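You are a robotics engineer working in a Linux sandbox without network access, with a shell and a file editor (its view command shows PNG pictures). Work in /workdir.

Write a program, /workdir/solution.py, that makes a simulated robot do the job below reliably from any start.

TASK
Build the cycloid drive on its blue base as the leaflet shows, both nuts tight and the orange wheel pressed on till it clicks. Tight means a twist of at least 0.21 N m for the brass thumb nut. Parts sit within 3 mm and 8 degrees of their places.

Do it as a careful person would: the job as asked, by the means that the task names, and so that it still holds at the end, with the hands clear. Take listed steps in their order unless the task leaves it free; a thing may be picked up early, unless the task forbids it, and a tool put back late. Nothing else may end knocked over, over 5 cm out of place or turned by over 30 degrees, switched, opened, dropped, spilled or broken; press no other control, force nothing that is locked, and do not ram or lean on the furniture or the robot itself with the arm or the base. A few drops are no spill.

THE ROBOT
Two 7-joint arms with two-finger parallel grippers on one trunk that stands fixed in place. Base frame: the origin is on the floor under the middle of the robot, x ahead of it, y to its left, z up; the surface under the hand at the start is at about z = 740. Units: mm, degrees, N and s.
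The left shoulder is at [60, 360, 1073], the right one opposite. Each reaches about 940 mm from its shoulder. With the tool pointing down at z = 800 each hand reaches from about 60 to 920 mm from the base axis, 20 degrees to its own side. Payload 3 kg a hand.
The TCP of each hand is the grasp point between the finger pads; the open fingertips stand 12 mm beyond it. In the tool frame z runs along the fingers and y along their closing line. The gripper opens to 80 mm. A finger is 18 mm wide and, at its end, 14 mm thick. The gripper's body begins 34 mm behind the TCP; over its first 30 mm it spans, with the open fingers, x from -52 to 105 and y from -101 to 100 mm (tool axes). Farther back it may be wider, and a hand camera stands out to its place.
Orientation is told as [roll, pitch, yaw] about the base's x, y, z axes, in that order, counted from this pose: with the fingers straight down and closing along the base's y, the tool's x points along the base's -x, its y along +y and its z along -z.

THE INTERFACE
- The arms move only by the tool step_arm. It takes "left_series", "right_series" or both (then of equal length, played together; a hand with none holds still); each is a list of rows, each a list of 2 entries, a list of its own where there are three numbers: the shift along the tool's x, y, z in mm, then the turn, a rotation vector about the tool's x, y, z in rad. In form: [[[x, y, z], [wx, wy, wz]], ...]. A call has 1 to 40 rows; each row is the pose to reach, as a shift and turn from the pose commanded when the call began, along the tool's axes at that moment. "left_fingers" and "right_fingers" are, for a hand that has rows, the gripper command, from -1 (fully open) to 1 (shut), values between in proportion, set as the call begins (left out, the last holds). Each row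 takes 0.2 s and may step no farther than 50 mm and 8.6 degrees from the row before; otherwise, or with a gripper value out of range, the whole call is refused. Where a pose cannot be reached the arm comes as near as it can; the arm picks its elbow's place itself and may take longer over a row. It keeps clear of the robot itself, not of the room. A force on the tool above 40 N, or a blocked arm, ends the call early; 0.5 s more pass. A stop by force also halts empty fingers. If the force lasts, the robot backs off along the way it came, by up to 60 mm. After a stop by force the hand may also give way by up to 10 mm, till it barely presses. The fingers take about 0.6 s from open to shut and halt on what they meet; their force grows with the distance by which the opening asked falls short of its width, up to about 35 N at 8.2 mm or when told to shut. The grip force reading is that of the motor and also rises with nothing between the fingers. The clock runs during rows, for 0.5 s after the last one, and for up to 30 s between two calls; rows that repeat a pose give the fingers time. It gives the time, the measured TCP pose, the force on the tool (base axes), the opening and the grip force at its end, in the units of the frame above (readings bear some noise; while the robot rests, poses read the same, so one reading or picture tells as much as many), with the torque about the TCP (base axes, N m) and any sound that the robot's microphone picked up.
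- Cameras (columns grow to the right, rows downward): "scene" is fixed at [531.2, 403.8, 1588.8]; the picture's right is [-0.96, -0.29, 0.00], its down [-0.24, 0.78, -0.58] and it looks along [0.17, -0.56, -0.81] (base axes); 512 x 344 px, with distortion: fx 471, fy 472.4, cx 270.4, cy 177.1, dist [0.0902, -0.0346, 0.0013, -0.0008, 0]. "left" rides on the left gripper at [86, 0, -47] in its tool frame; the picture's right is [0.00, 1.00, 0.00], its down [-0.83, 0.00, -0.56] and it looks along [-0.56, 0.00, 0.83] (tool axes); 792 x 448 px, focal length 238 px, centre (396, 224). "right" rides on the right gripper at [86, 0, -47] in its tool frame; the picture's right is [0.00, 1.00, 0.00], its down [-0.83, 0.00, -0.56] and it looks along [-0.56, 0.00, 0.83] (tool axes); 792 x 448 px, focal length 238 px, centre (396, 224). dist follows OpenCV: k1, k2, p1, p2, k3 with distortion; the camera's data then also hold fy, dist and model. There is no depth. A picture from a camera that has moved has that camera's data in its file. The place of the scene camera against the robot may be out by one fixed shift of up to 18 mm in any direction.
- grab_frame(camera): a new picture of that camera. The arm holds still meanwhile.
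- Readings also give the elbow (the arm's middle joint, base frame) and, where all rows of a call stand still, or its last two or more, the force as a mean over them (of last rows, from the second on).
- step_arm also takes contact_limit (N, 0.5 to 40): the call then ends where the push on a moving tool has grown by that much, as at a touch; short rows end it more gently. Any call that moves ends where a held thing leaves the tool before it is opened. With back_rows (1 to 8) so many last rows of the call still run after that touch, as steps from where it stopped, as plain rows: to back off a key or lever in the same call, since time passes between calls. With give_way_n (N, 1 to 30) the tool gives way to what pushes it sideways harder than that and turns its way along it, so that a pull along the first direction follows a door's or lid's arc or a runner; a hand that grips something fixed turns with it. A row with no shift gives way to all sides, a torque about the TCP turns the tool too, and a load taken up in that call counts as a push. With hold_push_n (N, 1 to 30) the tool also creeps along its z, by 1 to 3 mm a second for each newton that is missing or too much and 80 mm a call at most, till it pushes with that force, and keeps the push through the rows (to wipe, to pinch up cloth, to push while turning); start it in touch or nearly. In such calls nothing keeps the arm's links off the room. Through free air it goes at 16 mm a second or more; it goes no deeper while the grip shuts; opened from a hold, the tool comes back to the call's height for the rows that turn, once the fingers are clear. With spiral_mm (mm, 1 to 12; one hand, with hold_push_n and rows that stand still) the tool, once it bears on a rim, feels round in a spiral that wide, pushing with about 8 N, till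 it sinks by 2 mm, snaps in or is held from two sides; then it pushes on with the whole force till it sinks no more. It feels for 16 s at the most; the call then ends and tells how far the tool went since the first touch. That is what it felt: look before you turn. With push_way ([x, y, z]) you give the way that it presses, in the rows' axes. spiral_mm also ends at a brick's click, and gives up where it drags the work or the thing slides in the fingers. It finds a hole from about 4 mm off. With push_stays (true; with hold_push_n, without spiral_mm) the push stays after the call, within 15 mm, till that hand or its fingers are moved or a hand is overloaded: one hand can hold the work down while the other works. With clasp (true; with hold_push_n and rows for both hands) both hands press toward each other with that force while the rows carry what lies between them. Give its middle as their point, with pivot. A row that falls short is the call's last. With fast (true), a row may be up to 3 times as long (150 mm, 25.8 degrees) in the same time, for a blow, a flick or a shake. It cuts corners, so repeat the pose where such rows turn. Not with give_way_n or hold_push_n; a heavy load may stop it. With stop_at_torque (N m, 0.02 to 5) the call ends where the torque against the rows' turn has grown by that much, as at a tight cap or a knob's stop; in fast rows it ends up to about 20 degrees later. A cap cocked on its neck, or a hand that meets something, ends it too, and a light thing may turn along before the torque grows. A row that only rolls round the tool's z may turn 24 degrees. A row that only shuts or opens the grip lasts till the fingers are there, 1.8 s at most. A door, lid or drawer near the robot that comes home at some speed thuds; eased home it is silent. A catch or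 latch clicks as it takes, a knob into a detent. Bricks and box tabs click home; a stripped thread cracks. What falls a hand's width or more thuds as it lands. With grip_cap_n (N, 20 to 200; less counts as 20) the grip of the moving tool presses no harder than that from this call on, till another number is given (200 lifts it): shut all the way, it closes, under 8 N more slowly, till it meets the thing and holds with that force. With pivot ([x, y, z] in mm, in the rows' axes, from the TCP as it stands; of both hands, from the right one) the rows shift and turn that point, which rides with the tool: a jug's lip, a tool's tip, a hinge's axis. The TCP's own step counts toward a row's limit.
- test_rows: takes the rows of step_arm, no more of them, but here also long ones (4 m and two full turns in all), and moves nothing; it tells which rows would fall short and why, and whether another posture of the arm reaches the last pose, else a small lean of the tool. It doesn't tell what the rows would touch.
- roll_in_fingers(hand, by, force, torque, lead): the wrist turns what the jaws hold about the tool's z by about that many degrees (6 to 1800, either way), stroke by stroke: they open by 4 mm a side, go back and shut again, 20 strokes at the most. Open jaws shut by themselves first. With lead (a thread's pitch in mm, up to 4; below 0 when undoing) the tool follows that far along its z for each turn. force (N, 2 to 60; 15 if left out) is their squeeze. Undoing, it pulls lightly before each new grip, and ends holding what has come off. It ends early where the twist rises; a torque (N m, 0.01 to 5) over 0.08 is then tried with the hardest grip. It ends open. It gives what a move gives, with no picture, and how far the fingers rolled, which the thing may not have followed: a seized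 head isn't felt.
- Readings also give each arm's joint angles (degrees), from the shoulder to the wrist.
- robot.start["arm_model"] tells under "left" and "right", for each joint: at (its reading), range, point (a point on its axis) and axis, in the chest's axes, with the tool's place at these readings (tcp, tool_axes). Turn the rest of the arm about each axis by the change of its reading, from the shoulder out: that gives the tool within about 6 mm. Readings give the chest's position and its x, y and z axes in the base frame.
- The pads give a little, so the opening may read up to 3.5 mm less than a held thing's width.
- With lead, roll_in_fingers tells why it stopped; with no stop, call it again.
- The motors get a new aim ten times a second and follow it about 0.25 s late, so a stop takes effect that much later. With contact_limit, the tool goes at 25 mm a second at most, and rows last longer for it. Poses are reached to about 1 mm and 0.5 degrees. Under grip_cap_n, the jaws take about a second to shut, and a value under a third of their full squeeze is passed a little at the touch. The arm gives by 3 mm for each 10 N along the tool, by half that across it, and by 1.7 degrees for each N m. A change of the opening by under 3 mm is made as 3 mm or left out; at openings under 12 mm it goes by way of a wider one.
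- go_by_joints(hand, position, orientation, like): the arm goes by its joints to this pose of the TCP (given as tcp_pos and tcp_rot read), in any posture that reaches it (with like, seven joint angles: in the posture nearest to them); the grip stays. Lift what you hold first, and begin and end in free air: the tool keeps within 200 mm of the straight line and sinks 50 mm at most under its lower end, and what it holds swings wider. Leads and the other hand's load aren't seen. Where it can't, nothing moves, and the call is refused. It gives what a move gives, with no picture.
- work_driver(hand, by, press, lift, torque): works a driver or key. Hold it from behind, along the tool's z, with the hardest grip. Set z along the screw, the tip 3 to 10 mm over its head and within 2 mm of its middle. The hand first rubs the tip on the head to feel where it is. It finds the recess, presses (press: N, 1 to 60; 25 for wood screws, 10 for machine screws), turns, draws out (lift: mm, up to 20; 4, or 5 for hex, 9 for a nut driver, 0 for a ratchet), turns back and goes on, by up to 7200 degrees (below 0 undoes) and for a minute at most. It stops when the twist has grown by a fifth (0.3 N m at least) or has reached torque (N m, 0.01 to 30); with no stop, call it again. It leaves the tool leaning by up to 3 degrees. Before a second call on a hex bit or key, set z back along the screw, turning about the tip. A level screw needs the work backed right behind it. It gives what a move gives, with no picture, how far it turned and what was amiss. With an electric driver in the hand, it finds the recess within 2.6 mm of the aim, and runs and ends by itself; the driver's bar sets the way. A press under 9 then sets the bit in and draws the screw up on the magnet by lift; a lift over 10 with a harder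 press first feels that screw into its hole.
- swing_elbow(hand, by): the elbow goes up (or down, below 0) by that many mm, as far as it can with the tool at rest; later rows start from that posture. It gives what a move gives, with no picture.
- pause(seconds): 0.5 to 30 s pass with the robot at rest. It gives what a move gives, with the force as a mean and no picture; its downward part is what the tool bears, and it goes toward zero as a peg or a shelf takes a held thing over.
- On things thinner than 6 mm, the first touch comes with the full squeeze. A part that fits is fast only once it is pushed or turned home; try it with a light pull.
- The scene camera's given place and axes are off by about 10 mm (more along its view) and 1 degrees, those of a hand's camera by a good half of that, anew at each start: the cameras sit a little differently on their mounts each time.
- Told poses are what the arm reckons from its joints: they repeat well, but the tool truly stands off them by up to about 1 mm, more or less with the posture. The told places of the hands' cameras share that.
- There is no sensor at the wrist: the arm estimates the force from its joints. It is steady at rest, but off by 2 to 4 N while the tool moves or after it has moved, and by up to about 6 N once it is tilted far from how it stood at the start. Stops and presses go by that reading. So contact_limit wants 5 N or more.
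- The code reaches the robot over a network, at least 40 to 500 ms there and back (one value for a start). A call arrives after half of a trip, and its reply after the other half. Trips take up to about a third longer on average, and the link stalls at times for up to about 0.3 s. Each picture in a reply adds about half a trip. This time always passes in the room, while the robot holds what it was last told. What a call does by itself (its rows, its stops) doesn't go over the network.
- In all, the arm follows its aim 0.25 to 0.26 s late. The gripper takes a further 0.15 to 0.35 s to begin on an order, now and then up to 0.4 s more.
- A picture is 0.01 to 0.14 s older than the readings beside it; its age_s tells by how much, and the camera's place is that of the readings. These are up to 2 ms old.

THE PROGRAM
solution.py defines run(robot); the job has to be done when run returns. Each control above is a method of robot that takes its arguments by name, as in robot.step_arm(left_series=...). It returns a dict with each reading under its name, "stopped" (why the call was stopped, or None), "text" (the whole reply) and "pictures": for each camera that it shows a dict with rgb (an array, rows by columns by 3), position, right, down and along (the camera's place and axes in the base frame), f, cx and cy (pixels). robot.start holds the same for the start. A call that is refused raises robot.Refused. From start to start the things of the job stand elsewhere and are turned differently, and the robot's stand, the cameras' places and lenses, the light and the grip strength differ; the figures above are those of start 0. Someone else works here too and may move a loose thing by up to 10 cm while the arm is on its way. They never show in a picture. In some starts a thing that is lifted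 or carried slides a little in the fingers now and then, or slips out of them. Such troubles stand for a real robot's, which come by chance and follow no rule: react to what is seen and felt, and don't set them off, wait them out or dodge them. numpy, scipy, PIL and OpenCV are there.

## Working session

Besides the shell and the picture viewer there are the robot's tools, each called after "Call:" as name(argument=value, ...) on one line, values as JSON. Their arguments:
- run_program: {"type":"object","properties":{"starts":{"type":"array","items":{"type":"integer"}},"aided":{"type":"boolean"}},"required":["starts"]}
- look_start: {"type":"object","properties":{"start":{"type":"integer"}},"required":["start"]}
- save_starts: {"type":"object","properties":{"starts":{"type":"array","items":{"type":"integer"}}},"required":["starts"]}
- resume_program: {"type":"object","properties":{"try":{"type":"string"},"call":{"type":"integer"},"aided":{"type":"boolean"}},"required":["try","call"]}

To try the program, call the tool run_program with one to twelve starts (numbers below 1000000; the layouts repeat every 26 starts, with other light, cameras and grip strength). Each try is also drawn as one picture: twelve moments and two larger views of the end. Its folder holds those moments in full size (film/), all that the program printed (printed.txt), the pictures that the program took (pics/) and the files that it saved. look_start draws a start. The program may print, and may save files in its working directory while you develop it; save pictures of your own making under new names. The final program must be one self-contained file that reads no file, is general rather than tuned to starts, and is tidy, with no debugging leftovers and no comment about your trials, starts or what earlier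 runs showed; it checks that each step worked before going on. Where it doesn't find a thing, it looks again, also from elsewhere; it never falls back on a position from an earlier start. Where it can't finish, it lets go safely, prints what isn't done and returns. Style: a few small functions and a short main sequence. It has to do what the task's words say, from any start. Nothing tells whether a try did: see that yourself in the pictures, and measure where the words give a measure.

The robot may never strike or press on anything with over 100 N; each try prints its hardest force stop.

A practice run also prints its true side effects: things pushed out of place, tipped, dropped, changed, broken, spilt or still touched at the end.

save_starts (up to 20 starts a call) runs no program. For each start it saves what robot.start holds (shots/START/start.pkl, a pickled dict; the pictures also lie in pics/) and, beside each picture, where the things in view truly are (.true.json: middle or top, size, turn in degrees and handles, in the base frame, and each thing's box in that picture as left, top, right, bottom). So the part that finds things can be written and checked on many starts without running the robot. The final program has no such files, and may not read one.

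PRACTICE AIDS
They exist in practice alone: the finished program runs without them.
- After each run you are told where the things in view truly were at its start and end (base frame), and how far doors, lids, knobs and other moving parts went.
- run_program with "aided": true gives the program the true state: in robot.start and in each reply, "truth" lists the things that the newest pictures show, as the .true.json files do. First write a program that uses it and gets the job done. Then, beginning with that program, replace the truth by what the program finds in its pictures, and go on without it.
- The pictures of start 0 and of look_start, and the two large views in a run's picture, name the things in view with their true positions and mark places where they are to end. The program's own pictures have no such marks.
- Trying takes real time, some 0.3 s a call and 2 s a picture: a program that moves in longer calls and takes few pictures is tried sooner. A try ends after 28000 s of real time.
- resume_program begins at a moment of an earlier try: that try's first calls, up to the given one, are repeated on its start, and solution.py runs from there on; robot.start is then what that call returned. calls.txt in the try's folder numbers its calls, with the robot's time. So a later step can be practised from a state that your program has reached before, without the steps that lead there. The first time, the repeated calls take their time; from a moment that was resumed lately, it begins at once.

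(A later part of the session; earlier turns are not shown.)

Call:
run_program(starts=[0])

```text
start 0: the program ran to its end; ended at 87 s after 84 calls; force stops 0; side effects: none; picture: runs/004_start0/film.png
truly, at the start (base frame, mm): ring roller middle [845.0, 115.0, 755.0], turned -90.0 degrees; ring roller middle [845.0, 63.0, 755.0], turned -90.0 degrees; ring roller middle [845.0, 11.0, 755.0], turned -90.0 degrees; ring roller middle [793.0, 115.0, 755.0], turned -90.0 degrees; ring roller middle [793.0, 63.0, 755.0], turned -90.0 degrees; ring roller middle [793.0, 11.0, 755.0], turned -90.0 degrees; bridge spacer middle [735.0, 115.0, 759.0], turned -90.0 degrees; bridge spacer middle [735.0, 63.0, 759.0], turned -90.0 degrees; eccentric cam middle [735.0, 11.0, 755.0], turned -90.0 degrees; cam bearing middle [635.0, 110.0, 754.0], turned 180.0 degrees; lobed disc middle [841.0, -285.0, 755.0], turned -63.0 degrees; output hub middle [734.0, -258.0, 771.0], turned 2.0 degrees; bearing bridge middle [640.0, -125.0, 760.0], turned -90.0 degrees; top bearing middle [600.0, -241.0, 751.0], turned 93.0 degrees; brass thumb nut middle [630.0, 50.0, 753.0], turned 180.0 degrees; brass thumb nut middle [670.0, 0.0, 753.0], turned 180.0 degrees
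truly, at the end (base frame, mm): ring roller middle [845.0, 115.0, 755.0], turned -90.0 degrees; ring roller middle [845.0, 63.0, 755.0], turned -90.0 degrees; ring roller middle [845.0, 11.0, 755.0], turned -90.0 degrees; ring roller middle [793.0, 115.0, 755.0], turned -90.0 degrees; ring roller middle [793.0, 63.0, 755.0], turned -90.0 degrees; ring roller middle [793.0, 11.0, 755.0], turned -90.0 degrees; bridge spacer middle [735.0, 115.0, 759.0], turned -90.0 degrees; bridge spacer middle [735.0, 63.0, 759.0], turned -90.0 degrees; eccentric cam middle [735.0, 11.0, 755.0], turned -90.0 degrees; cam bearing middle [635.0, 110.0, 754.0], turned 180.0 degrees; lobed disc middle [841.0, -285.0, 755.0], turned -63.0 degrees; output hub middle [662.0, -303.0, 771.0], turned 13.0 degrees; bearing bridge middle [640.0, -125.0, 760.0], turned -90.0 degrees; top bearing middle [600.0, -241.0, 751.0], turned 93.0 degrees; brass thumb nut middle [630.0, 50.0, 753.0], turned 180.0 degrees; brass thumb nut middle [670.0, 0.0, 753.0], turned 180.0 degrees
] F [0.6, 0.0, -0.3] open 80.0 0.1 None [14.0, 12.7, -8.0, 135.1, -117.6, 2.2, -56.5]
right go [ 689.8 -258.   928.9] err [-0.7  0.2  0.8] [-0.1  0.  -0.2] F [-1.7, 0.1, -0.4] open 80.0 0.1 None [3.2, 20.2, 0.2, 124.5, -55.4, 2.5, -121.8]
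right go [ 689.4 -258.   833.9] err [ 1.  -0.7  0.5] [ 0.  -0.1  0.2] F [0.1, 1.2, -0.2] open 80.0 0.1 None [32.6, 39.3, -34.4, 116.5, -68.7, -16.0, -96.4]
right go [ 690.4 -258.7  924.4] err [ 0.6  1.2 -1.7] [0. 0. 0.] F [-1.8, -0.7, 0.1] open 80.0 0.0 None [2.6, 21.4, 0.5, 123.5, -58.6, 2.0, -119.1]
right go [ 796.8 -285.   896.9] err [-0.2 -0.6  1.2] [ 0.  -0.1  0.2] F [-0.8, -0.3, 0.6] open 80.0 0.1 None [-8.5, 38.0, 11.8, 102.5, -47.4, 8.6, -136.4]
right go [ 796.6 -285.   836.9] err [-0.3 -0.2  0.5] [-0.  -0.2 -0.3] F [-0.1, 0.5, 0.3] open 80.0 0.0 None [-2.3, 44.8, 3.6, 99.1, -52.2, 3.1, -128.8]
right go [ 796.3 -285.2  927.4] err [ 0.6  0.8 -0.4] [0. 0. 0.] F [-1.8, 0.4, 0.5] open 80.0 0.1 None [-11.0, 35.2, 15.3, 103.2, -46.1, 11.5, -137.9]
right go [ 590.8 -375.   892.9] err [ 0.  -0.3  0.9] [0.2 0.  0.3] F [-1.1, 0.1, -0.6] open 80.0 0.2 None [29.9, 19.4, -43.0, 143.8, -54.1, -21.8, -130.0]
right go [ 590.4 -375.   797.9] err [ 0.1 -0.6 -0.2] [-0.   0.1  0.1] F [0.0, 0.2, -1.0] open 80.0 0.2 None [20.1, 35.4, -27.7, 142.7, -27.6, -33.1, -150.1]
right go [ 590.5 -375.6  887.7] err [-0.7  0.2  0. ] [-0.2  0.1 -0.1] F [-1.4, 0.6, 0.5] open 80.0 0.1 None [19.5, 16.8, -29.0, 147.3, -35.6, -19.6, -148.7]
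right go [ 600. -200.  950.] err [ 0.3 -0.9 -0.3] [-0.  -0.1 -0.1] F [0.0, -0.9, -2.0] open 80.0 0.1 None [-7.1, 12.4, 24.0, 123.0, -7.0, 45.7, -158.6]
right go [ 600. -200.  950.] err [0.6 1.2 0.2] [ 0.1 -0.1 -0. ] F [-0.5, 0.2, -0.1] open 80.0 0.0 None [1.9, 11.8, 15.0, 122.9, -4.1, 45.7, -70.6]
right go [ 560. -100.  950.] err [ 0.2 -0.3  0. ] [ 0.1 -0.  -0.3] F [0.0, 0.5, -0.2] open 80.0 0.1 None [17.1, 11.5, 10.5, 123.0, -2.9, 45.6, 29.7]
left go [ 560.   60. 1000.] err [0.1 0.2 0.5] [-0.  -0.3 -0.3] F [0.0, -0.6, 1.1] open 80.0 0.0 None [25.1, 6.7, -1.0, 126.2, 57.1, 44.4, -107.9]
right go [ 560. -100.  950.] err [0.3 0.  0.3] [-0.1  0.1  0.4] F [0.4, -0.4, -0.8] open 80.0 0.1 None [8.5, 12.1, 19.4, 122.8, -5.6, 46.0, -58.9]
right go [ 560.3 -100.   950.3] err [-0.1  0.1  0. ] [ 0.  -0.  -0.2] F [0.5, -0.3, -0.9] open 20.1 0.1 None [8.5, 12.1, 19.4, 122.8, -5.6, 46.0, -58.8]
right go [560.2 -99.9 950.3] err [0. 0. 0.] [0. 0. 0.] F [0.4, -0.4, -0.9] open 0.0 25.3 None [8.5, 12.1, 19.4, 122.8, -5.6, 46.0, -58.8]
```

```bash
cd /workdir; cat > dev/sp.py <<'E'
import sys, pickle, numpy as np
from PIL import Image
# sp.py out scale crop cols rot dir names...
out,sc,crop,cols,ro,d=sys.argv[1],float(sys.argv[2]),sys.argv[3],int(sys.argv[4]),int(sys.argv[5]),sys.argv[6]
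ims=[]
for f in sys.argv[7:]:
    im=Image.fromarray(pickle.load(open(f'{d}/{f}.pkl','rb'))['pic']['rgb'])
    if crop!='-': im=im.crop(tuple(map(int,crop.split(','))))
    if ro: im=im.rotate(180)
    ims.append(np.array(im.resize((int(im.width*sc),int(im.height*sc)),Image.LANCZOS)))
while len(ims)%cols: ims.append(np.zeros_like(ims[0]))
Image.fromarray(np.vstack([np.hstack(ims[i:i+cols]) for i in range(0,len(ims),cols)])).save(out)
E
D=runs/004_start0; head -20 $D/printed.txt | cut -c1-220; python3 dev/sp.py pics/a.png 1.9 196,0,596,330 2 1 $D leaf0 leaf2 leaf5 leaf3; python3 dev/sp.py pics/b.png 3.2 316,144,476,304 3 0 $D cam_top roller_top nut_top cbear_top tbear_top wheel_top hub_top disc_top bridge_top
```

```text
right go [905. -60. 960.] err [-13.   -3.8   2. ] [ 0.   0.9 -0.1] F [0.0, -0.7, -0.1] open 80.0 0.0 None [20.2, 72.1, 1.9, 26.7, -9.7, 57.1, 19.0]
right go [ 905. -140.  960.] err [-0.3  1.3  0.1] [ 0.2 -0.1  0.1] F [-0.8, 0.7, 0.5] open 80.0 0.1 None [14.9, 59.9, 0.6, 49.7, -6.7, 44.8, 13.7]
right go [ 895. -220.  960.] err [-0.6 -0.5 -0.3] [ 0.1 -0.1 -0.1] F [-0.5, -0.2, -1.0] open 80.0 0.2 None [8.5, 50.7, 1.8, 66.5, -5.4, 36.8, 7.9]
right go [ 860. -220.  890.] err [ 1.2 -1.6  0.6] [-0.1  0.1 -0.1] F [-1.0, -0.2, 0.8] open 80.0 0.0 None [9.4, 49.4, 0.6, 79.6, -6.3, 25.4, 9.9]
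right go [ 870. -140.  890.] err [-0.3 -0.3  0. ] [-0.3  0.3 -0.3] F [0.3, -0.1, 0.7] open 80.0 0.1 None [16.6, 55.3, -1.6, 68.5, -7.4, 31.2, 16.8]
right go [875. -60. 900.] err [-0.8  0.  -0.5] [-0.2 -0.2  0.1] F [-0.8, -0.7, 0.7] open 80.0 0.1 None [22.5, 63.0, -2.7, 53.0, -8.0, 39.2, 21.7]
right go [ 700. -125.  950.] err [ 0.3  0.6 -0.5] [ 0.5 -0.4  0.5] F [0.8, -0.4, -0.5] open 80.0 0.1 None [18.5, 30.0, 1.9, 94.6, -0.8, 54.9, 20.1]
right go [ 790. -125.  860.] err [-0.5 -1.5  0.2] [-0.2  0.5 -0.4] F [1.4, 0.3, -1.2] open 80.0 0.0 None [17.1, 54.8, 1.0, 65.0, -1.0, 60.7, 18.5]
right go [ 700. -125.  950.] err [-0.6  0.2 -0.4] [ 0.1 -0.4  0.1] F [-0.6, 0.1, -0.9] open 80.0 0.1 None [18.8, 29.9, 1.7, 94.6, -1.1, 55.1, 20.8]
right go [ 700. -125.  950.] err [ 0.2 -0.6 -0.5] [-0.2  0.2 -0. ] F [1.7, -0.1, 0.2] open 80.0 0.0 None [6.3, 31.3, 16.4, 93.7, -10.3, 56.7, -63.8]
right go [ 790. -125.  870.] err [-0.3  0.7 -0.5] [-0.1  0.2  0.2] F [2.0, 0.7, -1.4] open 80.0 0.1 None [9.3, 54.8, 13.7, 65.1, -12.7, 61.7, -66.7]
right go [ 790. -125.  870.] err [ 0.4 -0.7  0.1] [-0.1  0.   0. ] F [0.2, 1.0, -0.5] open 80.0 0.0 None [0.9, 57.5, 27.5, 64.5, -25.9, 63.7, -151.2]
right go [ 740. -125.  870.] err [-0.4  0.5  0.1] [ 0.4 -0.1  0.1] F [-1.0, 1.3, 1.0] open 80.0 0.0 None [13.0, 37.5, 3.0, 103.8, -61.2, 11.1, -107.3]
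right go [ 740. -125.  850.] err [0.3 0.  0.1] [-0.1 -0.2  0. ] F [-1.4, 0.9, 1.2] open 80.0 0.1 None [14.8, 39.9, 0.7, 102.4, -63.7, 10.0, -104.2]
right go [ 740. -125.  900.] err [ 0.  -0.3 -0.4] [-0.2  0.2 -0.5] F [-0.1, 0.0, 1.1] open 80.0 0.0 None [10.7, 34.0, 6.3, 105.2, -57.4, 14.6, -111.8]
right go [690.8  11.  897.9] err [-0.2 -0.1  1. ] [ 0.1 -0.   0.1] F [-0.9, 0.0, -0.5] open 80.0 0.1 None [23.2, 35.9, 7.7, 100.6, -58.9, 23.2, -100.6]
right go [690.4  11.  802.9] err [0.5 0.6 0.6] [ 0.2 -0.1  0. ] F [-0.8, 0.5, 1.4] open 80.0 0.1 None [27.6, 47.1, 1.4, 95.1, -67.7, 17.7, -89.5]
right go [690.9  11.6 893.5] err [ 0.  -0.2 -0.8] [-0.1  0.1  0.1] F [-0.1, 0.4, -1.1] open 80.0 0.0 None [23.2, 36.6, 7.6, 100.3, -59.6, 23.0, -100.0]
right go [748.8  11.  896.9] err [-0.7  0.5  0.4] [0.1 0.1 0.1] F [-1.2, 0.5, 0.2] open 80.0 0.0 None [19.9, 44.0, 10.5, 88.0, -53.7, 26.5, -110.0]
right go [748.4  11.  801.9] err [ 1.1 -0.2 -0. ] [ 0.1 -0.   0.1] F [-0.5, 1.5, 0.3] open 80.0 0.0 None [23.4, 54.6, 5.0, 82.8, -59.5, 20.7, -102.2]
```

View /workdir/pics/a.png

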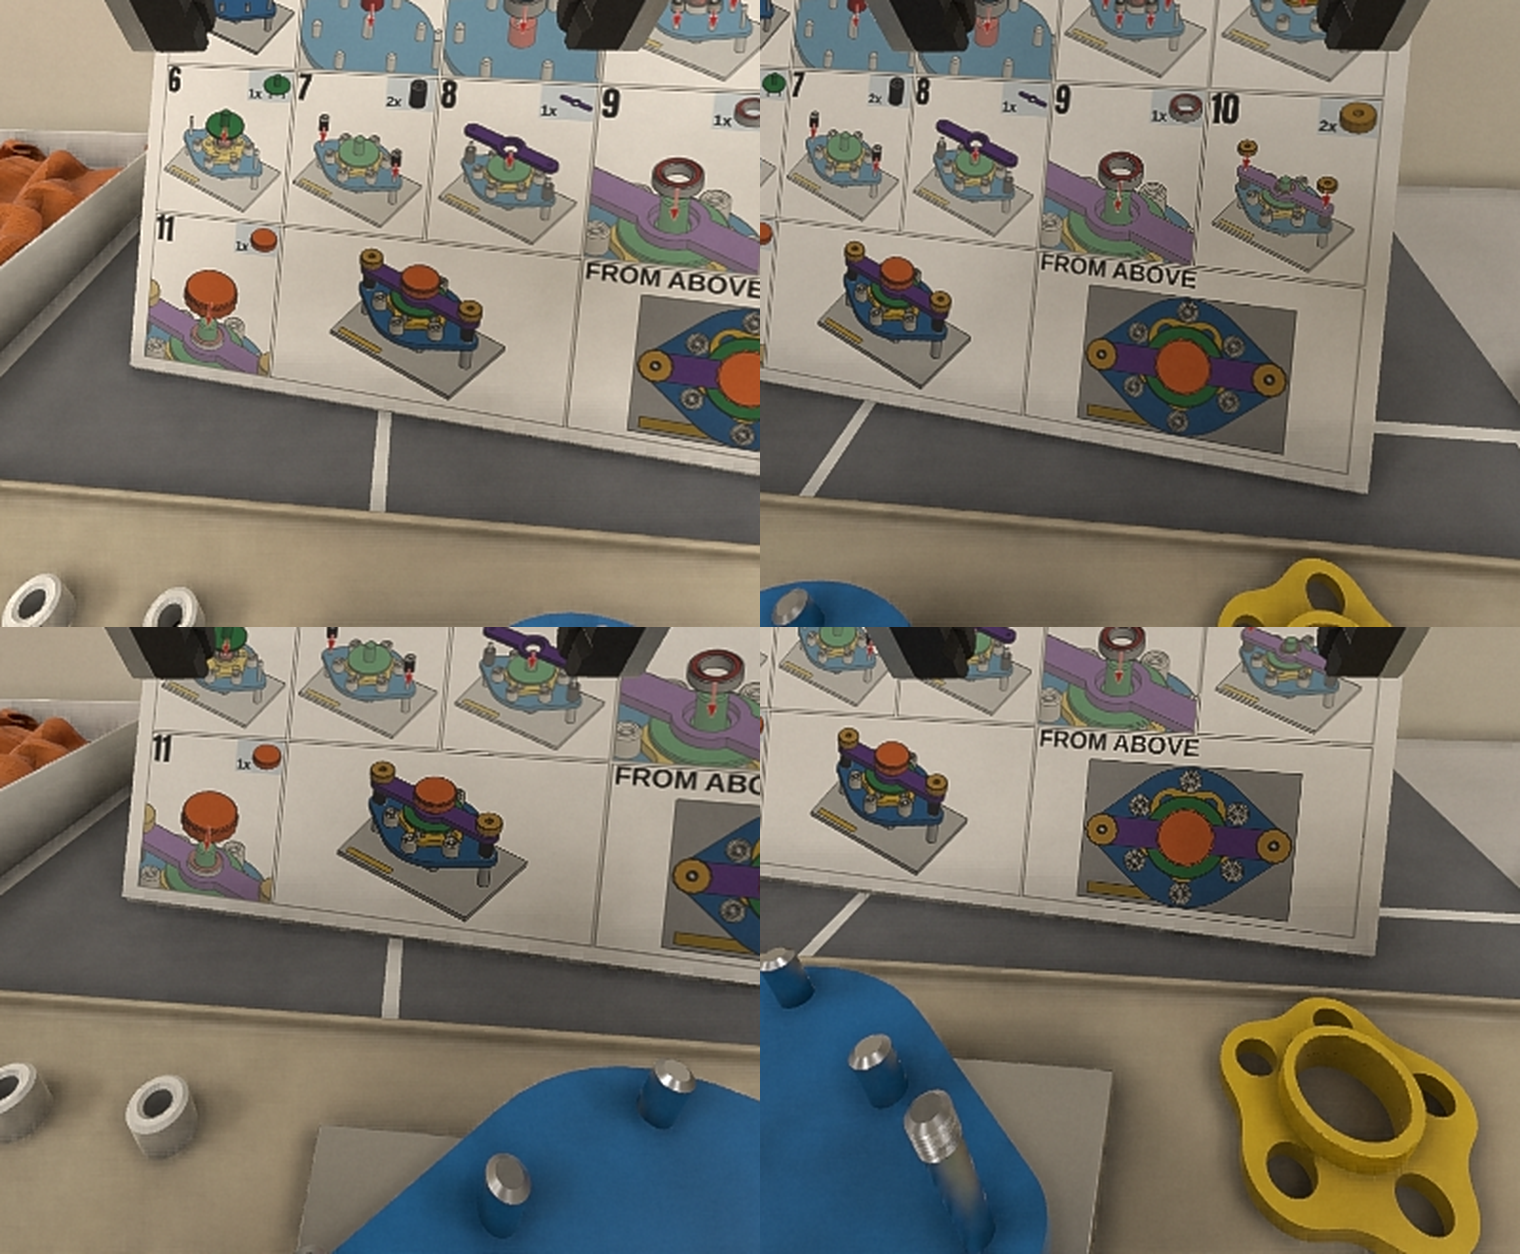

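View /workdir/pics/b.png

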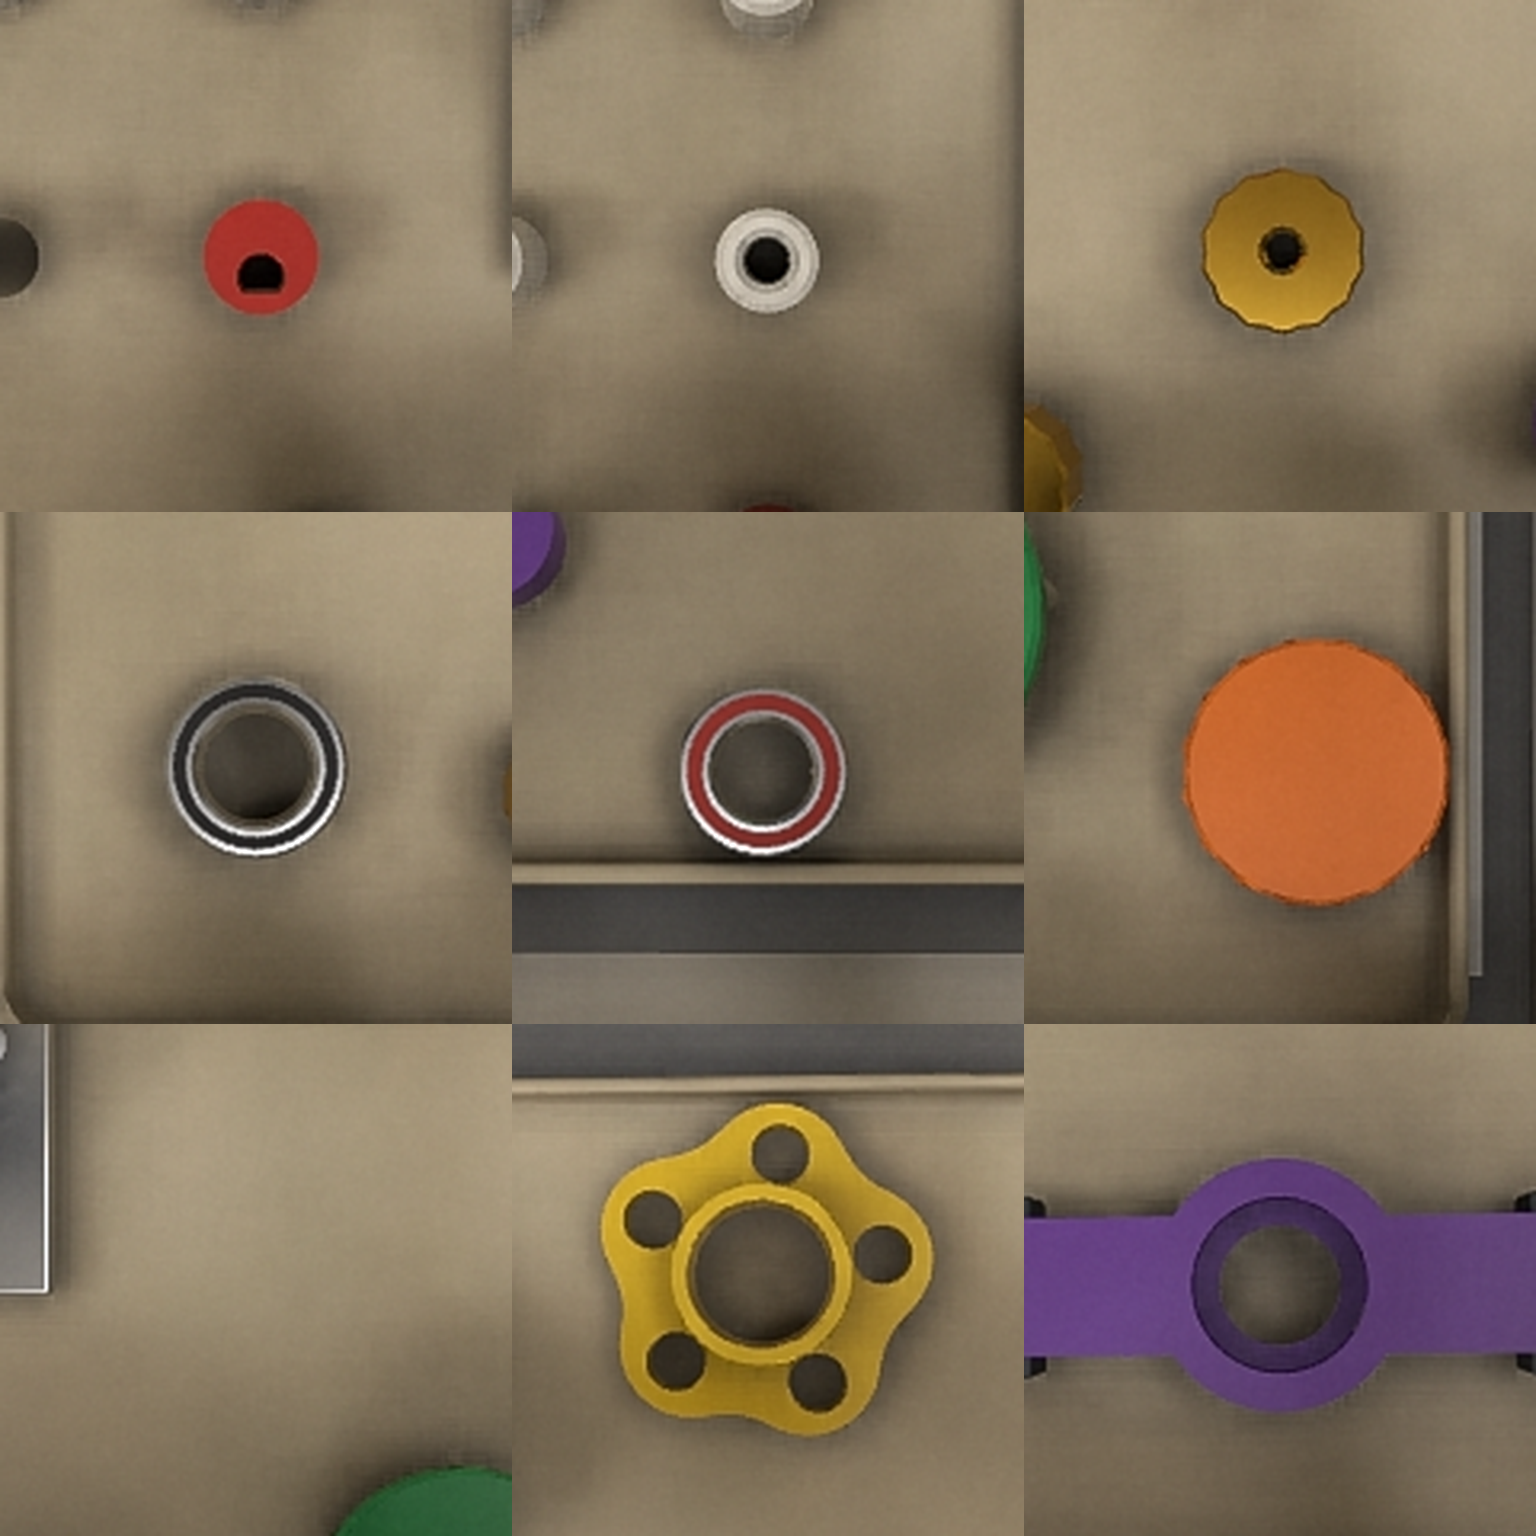

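```bash
cd /workdir; D=runs/004_start0; python3 dev/sp.py pics/a.png 2 196,44,596,404 2 0 $D base_top2 base_a0 base_a90 base_a180; python3 dev/sp.py pics/b.png 1.6 156,0,636,400 2 1 $D grip_side grip_front20 own20 own0
```

```text
(no output)
```

View /workdir/pics/a.png

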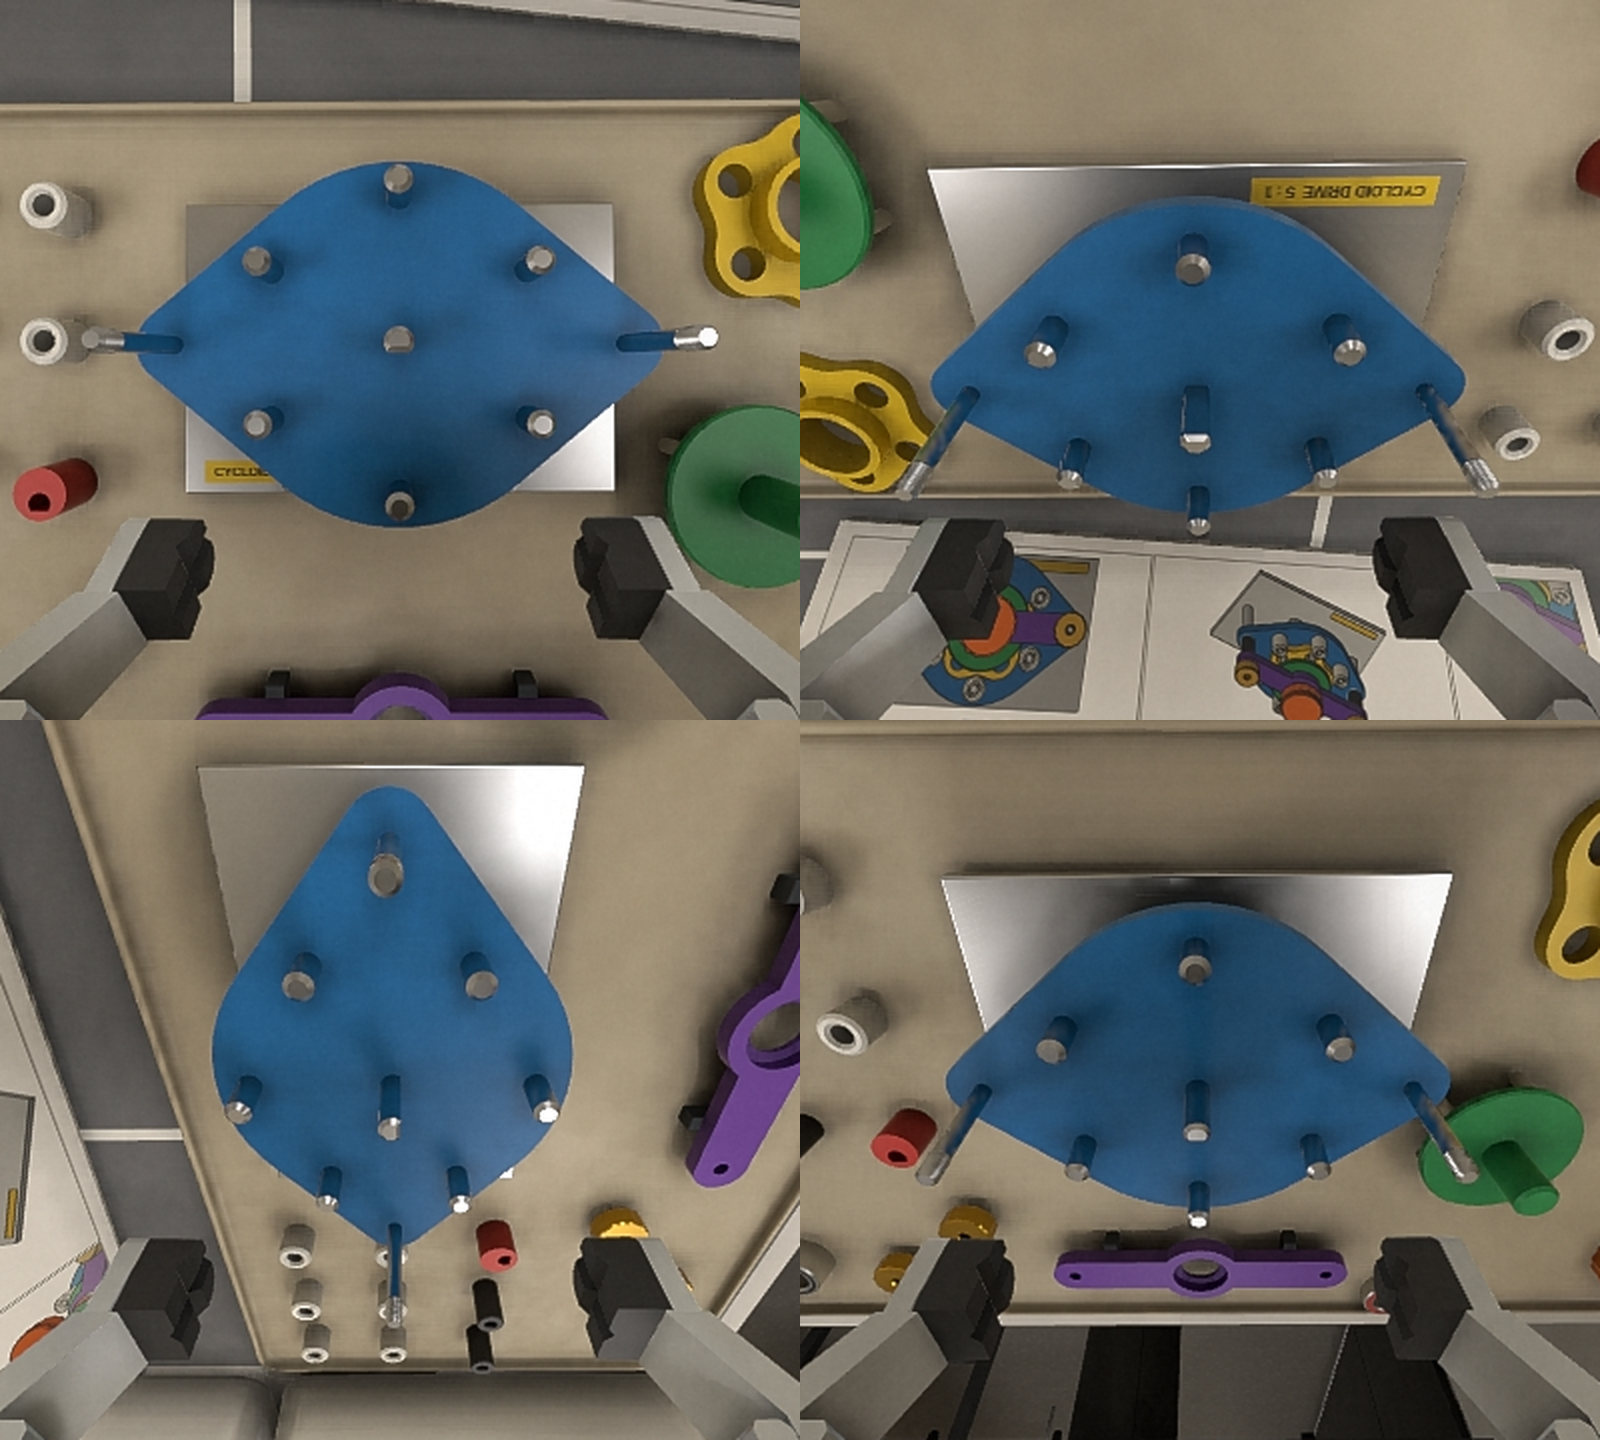

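View /workdir/pics/b.png

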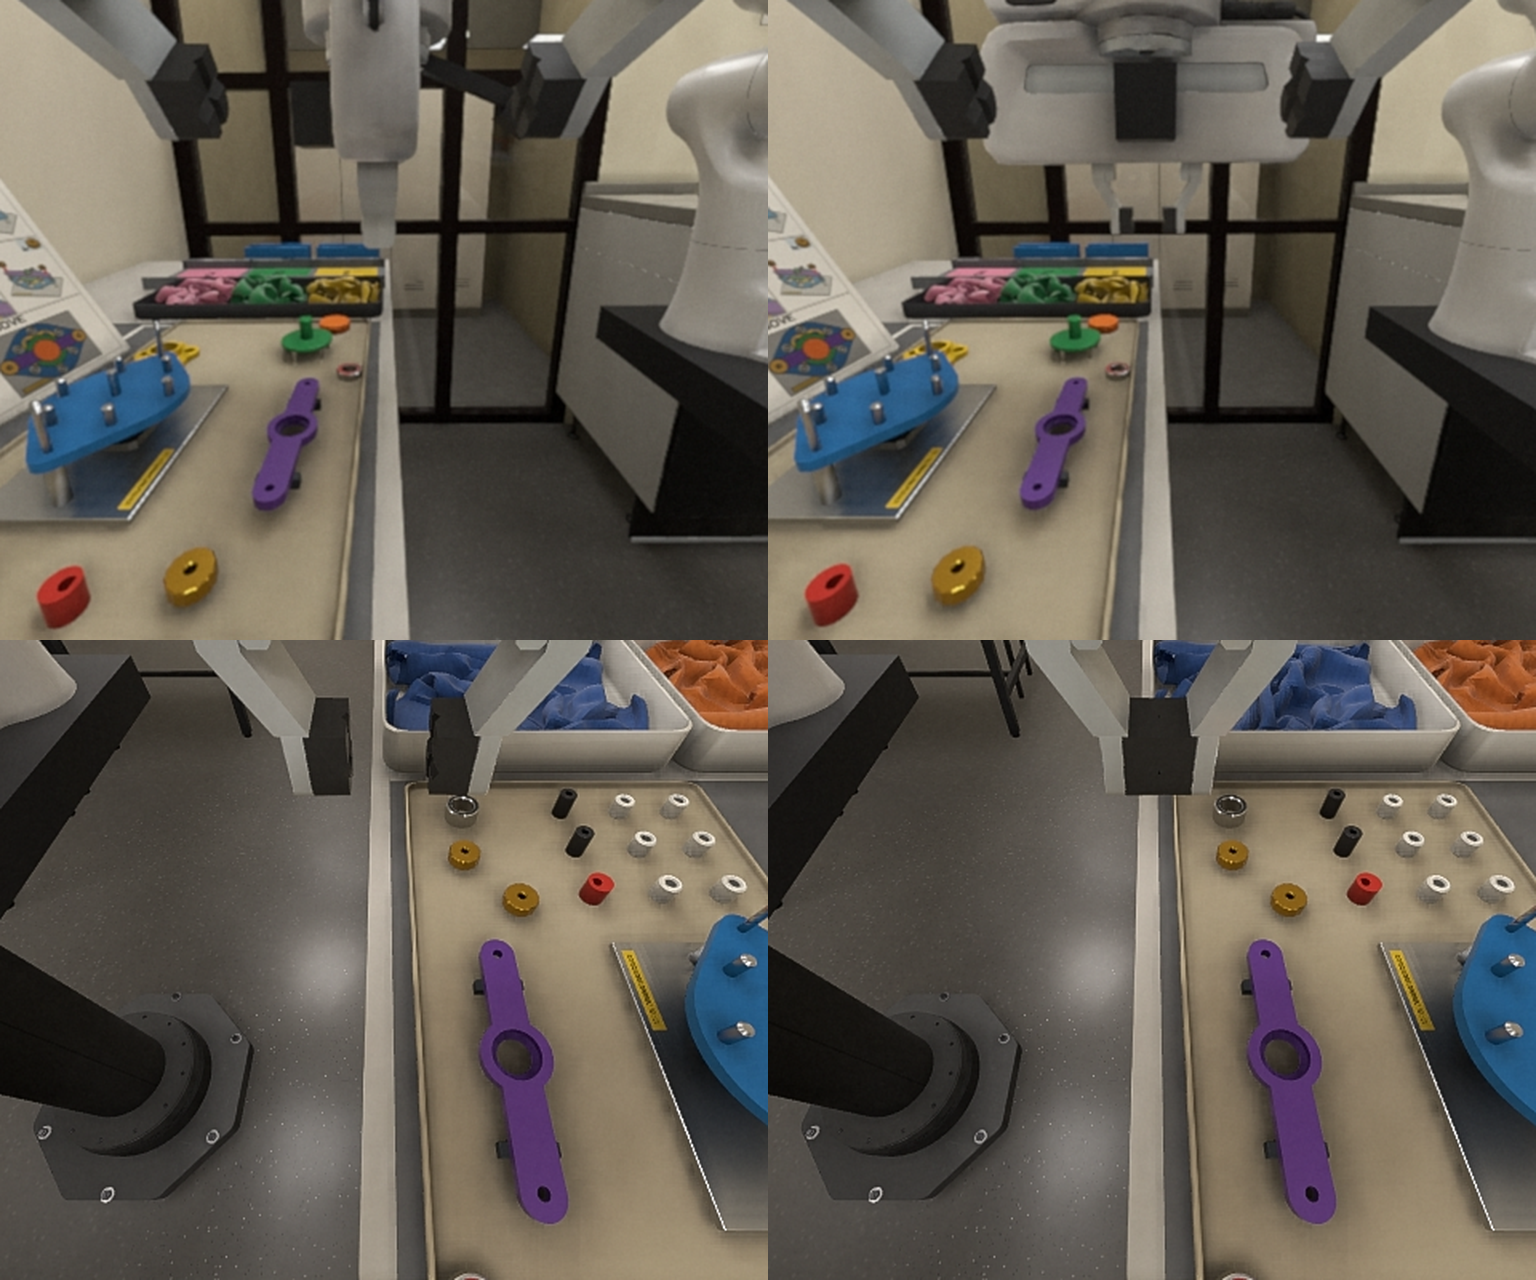

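```bash
cd /workdir; cat > dev/vis.py <<'E'
import numpy as np, cv2, pickle
from scipy.spatial.transform import Rotation as Rot
from scipy.optimize import least_squares
from scipy.ndimage import map_coordinates
class View:
    def __init__(s,pic,mount=np.zeros(6)):
        s.rgb=pic['rgb']; s.img=cv2.GaussianBlur(pic['rgb'].astype(np.float32),(0,0),0.6)
        s.o=np.array(pic['position'],float); s.A=Rot.from_matrix(np.array([pic['right'],pic['down'],pic['along']]).T).as_matrix()
        s.f=pic['f']; s.c=np.array([pic['cx'],pic['cy']]); s.mount=mount
    def pose(s,m=None):
        m=s.mount if m is None else m
        return s.o+s.A@m[:3], s.A@Rot.from_rotvec(np.radians(m[3:6])).as_matrix()
    def proj(s,P,m=None):
        m=s.mount if m is None else m
        o,A=s.pose(m); q=(P-o)@A
        f=s.f*(1+m[6]/100) if len(m)>6 else s.f
        c=s.c+m[7:9] if len(m)>8 else s.c
        u=q[...,:2]/q[...,2:]
        if len(m)>9: u=u*(1+m[9]/100*(u**2).sum(-1,keepdims=True))
        return c+f*u
    def ortho(s,c,z,half,res,img=None):
        g=np.arange(-half,half+1e-6,res); X,Y=np.meshgrid(c[0]-g,c[1]-g,indexing='ij')
        uv=s.proj(np.dstack([X,Y,np.full_like(X,z)])).astype(np.float32)
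        return cv2.remap(s.rgb if img is None else img,uv[...,0],uv[...,1],cv2.INTER_CUBIC)
def circle(c,r,n=48):
    a=np.arange(n)*2*np.pi/n; u=np.c_[np.cos(a),np.sin(a),0*a]
    return np.array(c)+r*u, u
def seek(v,P,N,reach,m=None):
    T=np.c_[-N[:,1],N[:,0],0*N[:,0]]
    p=v.proj(P,m); t=v.proj(P+0.1*T,m)-p; n=np.c_[t[:,1],-t[:,0]]; n/=np.linalg.norm(n,axis=1,keepdims=True)
    k=np.arange(-reach-0.5,reach+0.51,0.25); q=p[:,None]+k[None,:,None]*n[:,None]
    pr=np.stack([map_coordinates(v.img[...,c],[q[...,1],q[...,0]],order=1,mode='nearest') for c in range(3)],-1)
    g=np.linalg.norm(pr[:,4:]-pr[:,:-4],axis=2); kk=k[2:-2]
    i=np.argmax(g*np.exp(-0.5*(kk/reach)**2),1); r=np.arange(len(P))
    w=np.clip(g-0.6*g[r,i][:,None],0,None)*(abs(kk[None]-kk[i][:,None])<1.3)
    d=(w*kk).sum(1)/(w.sum(1)+1e-9)
    ok=(p>3).all(1)&(p<[788,444]).all(1)
    return p+d[:,None]*n,n,np.clip(g[r,i]/25,0,1)*ok
def load(d,n,m=np.zeros(6)): return View(pickle.load(open(f'{d}/{n}.pkl','rb'))['pic'],m)
E
cat > dev/t2.py <<'E'
import sys; sys.path.insert(0,'dev')
from vis import *
D='runs/004_start0'
from PIL import Image
# rough: rollers, cam and nuts seen in many pictures
objs={'r1':(845,115,764,9),'r2':(845,63,764,9),'r3':(845,11,764,9),'r4':(793,115,764,9),'r5':(793,63,764,9),'r6':(793,11,764,9),'cam':(735,11,765,10),'tb':(600,-241,756,15),'cb':(635,110,762,16)}
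ims=[]
for n in ['base_top2','base_a0','base_a90','base_a180','cam_top','cam_far']:
    v=load(D,n); im=cv2.resize(v.rgb,None,fx=1,fy=1)
    for k,(x,y,z,r) in objs.items():
        for p in v.proj(circle((x,y,z),r,16)[0]): 
            if abs(p).max()<2000: im[np.clip(int(round(p[1])),0,447),np.clip(int(round(p[0])),0,791)]=(0,255,0)
    ims.append(im)
Image.fromarray(np.vstack([np.hstack(ims[i:i+2]) for i in (0,2,4)])).save('pics/a.png')
E
python3 dev/t2.py
```

```text
(no output)
```

View /workdir/pics/a.png

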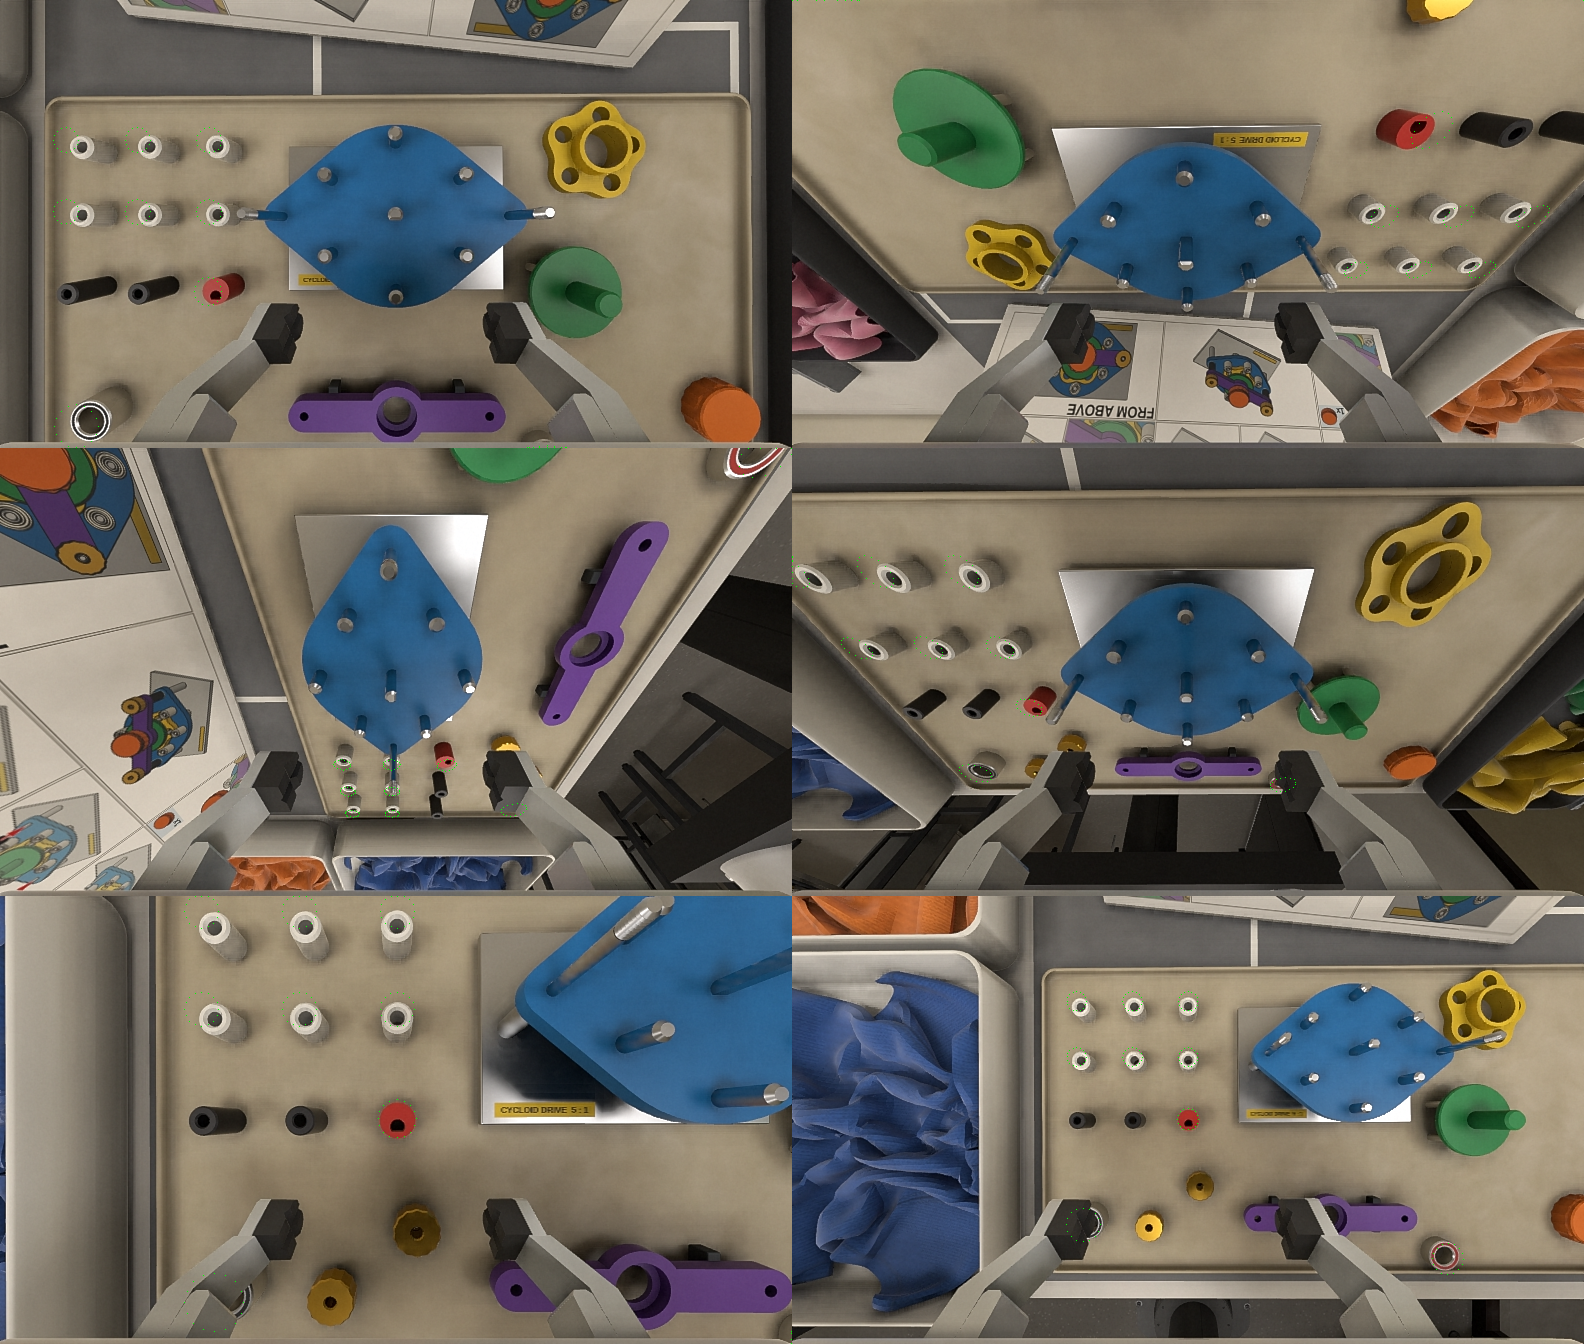

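```bash
cd /workdir; cat > dev/t3.py <<'E'
import sys; sys.path.insert(0,'dev')
from vis import *
np.set_printoptions(precision=2,suppress=True,linewidth=200)
D='runs/004_start0'
from PIL import Image
R={'r1':(845,115),'r2':(845,63),'r3':(845,11),'r4':(793,115),'r5':(793,63),'r6':(793,11)}
cl={'base_top2':{'r1':(82,147),'r2':(149,147),'r3':(217,147),'r4':(82,215),'r5':(149,215),'r6':(217,215)},
'base_a0':{'r1':(678,265),'r2':(616,265),'r3':(554,265),'r4':(725,212),'r5':(653,213),'r6':(582,213)},
'base_a90':{'r1':(353,362),'r2':(348,340),'r3':(342,313),'r4':(392,362)},
'base_a180':{'r1':(17,130),'r2':(98,129),'r3':(179,128),'r4':(83,202),'r5':(149,201),'r6':(216,200)},
'cam_top':{'r1':(214,31),'r2':(305,31),'r3':(397,31),'r4':(214,122),'r5':(305,122),'r6':(397,122)},
'cam_far':{'r1':(289,111),'r2':(342,111),'r3':(396,111),'r4':(289,164),'r5':(342,164),'r6':(396,164)}}
V={n:load(D,n) for n in cl}
def f(m): return np.concatenate([V[n].proj(np.array([*R[k],764.]),m)-p for n in cl for k,p in cl[n].items()])
for n in (6,7):
    r=least_squares(f,np.zeros(n)); print(r.x,r.fun.std())
m=r.x
names=['base_top','base_top2','base_a0','base_a90','base_a180','cam_top','cam_far','roller_top','roller_far','nut_top','nut_far','cbear_far','cbear_top','leaf5']
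V={n:load(D,n) for n in names}
for nm in (6,7,9,10):
  x=np.r_[m[:7],0,0,0][:nm] if nm>6 else least_squares(f,np.zeros(6)).x
  x=np.r_[x,764,4.2]
  for reach in (3,2,1.5):
    obs=[]
    for n,v in V.items():
        for k,c in R.items():
            P,N=circle((*c,x[-2]),x[-1],24)
            if (v.proj(P,x[:-2])[:,1]>300).any(): continue
            q,nn,w=seek(v,P,N,reach,x[:-2]); obs.append((n,c,q,nn,w))
    def g(x): return np.concatenate([((V[n].proj(circle((*c,x[-2]),x[-1],24)[0],x[:-2])-q)*nn).sum(1)*w for n,c,q,nn,w in obs])
    r=least_squares(g,x,loss='cauchy',f_scale=0.4); x=r.x
  print(x,np.median(abs(r.fun[r.fun!=0])))
E
python3 dev/t3.py
```

```text
[-0.43  0.62 -8.84  0.2   0.1   0.43] 1.4575073480267575
[-0.45  0.81 -7.64  0.27  0.1   0.43 -0.68] 1.4493084399997842
[ -0.11  -0.32  -6.05   0.08  -0.08   0.46 760.94   4.19] 0.3899598970569518
[ -0.18  -0.46  -5.77   0.04  -0.05   0.45  -0.24 760.97   4.19] 0.396372317948603
[  0.05  -0.73  -5.3    0.29  -0.05   0.48  -0.35   0.42  -1.53 761.01   4.2 ] 0.3703874259300869
[  0.03  -0.85  -4.92   0.29   0.03   0.45  -0.39   0.77  -1.53  -0.25 761.03   4.19] 0.34615967242628354
```

```bash
cd /workdir; cat > dev/t4.py <<'E'
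import sys; sys.path.insert(0,'dev')
from vis import *
np.set_printoptions(precision=2,suppress=True,linewidth=200)
D='runs/004_start0'
from PIL import Image
m=np.array([ -0.11,-0.32,-6.05,0.08,-0.08,0.46])
ims=[]
for n,c,z in [('base_a90',(790,-125),786),('base_a0',(790,-125),786),('leaf3',(790,-190),810),('cam_top',(790,-60),810)]:
    v=load(D,n,m)
    if n in('leaf3',): im=cv2.resize(v.rgb[0:130,380:580][::-1,::-1],(800,520),interpolation=cv2.INTER_CUBIC)
    elif n=='cam_top': im=cv2.resize(v.rgb[0:130,500:700],(800,520),interpolation=cv2.INTER_CUBIC)
    elif n=='base_a90': im=cv2.resize(v.rgb[90:220,290:490],(800,520),interpolation=cv2.INTER_CUBIC)
    else: im=cv2.resize(v.rgb[170:300,350:550],(800,520),interpolation=cv2.INTER_CUBIC)
    ims.append(im)
v=load(D,'hub_top',m); ims.append(cv2.resize(v.rgb[270:400,380:580],(800,520),interpolation=cv2.INTER_CUBIC))
v=load(D,'wheel_top',m); ims.append(cv2.resize(v.rgb[90:285,100:400],(800,520),interpolation=cv2.INTER_CUBIC))
Image.fromarray(np.vstack([np.hstack(ims[i:i+2]) for i in (0,2,4)])).save('pics/a.png')
E
python3 dev/t4.py
```

```text
(no output)
```

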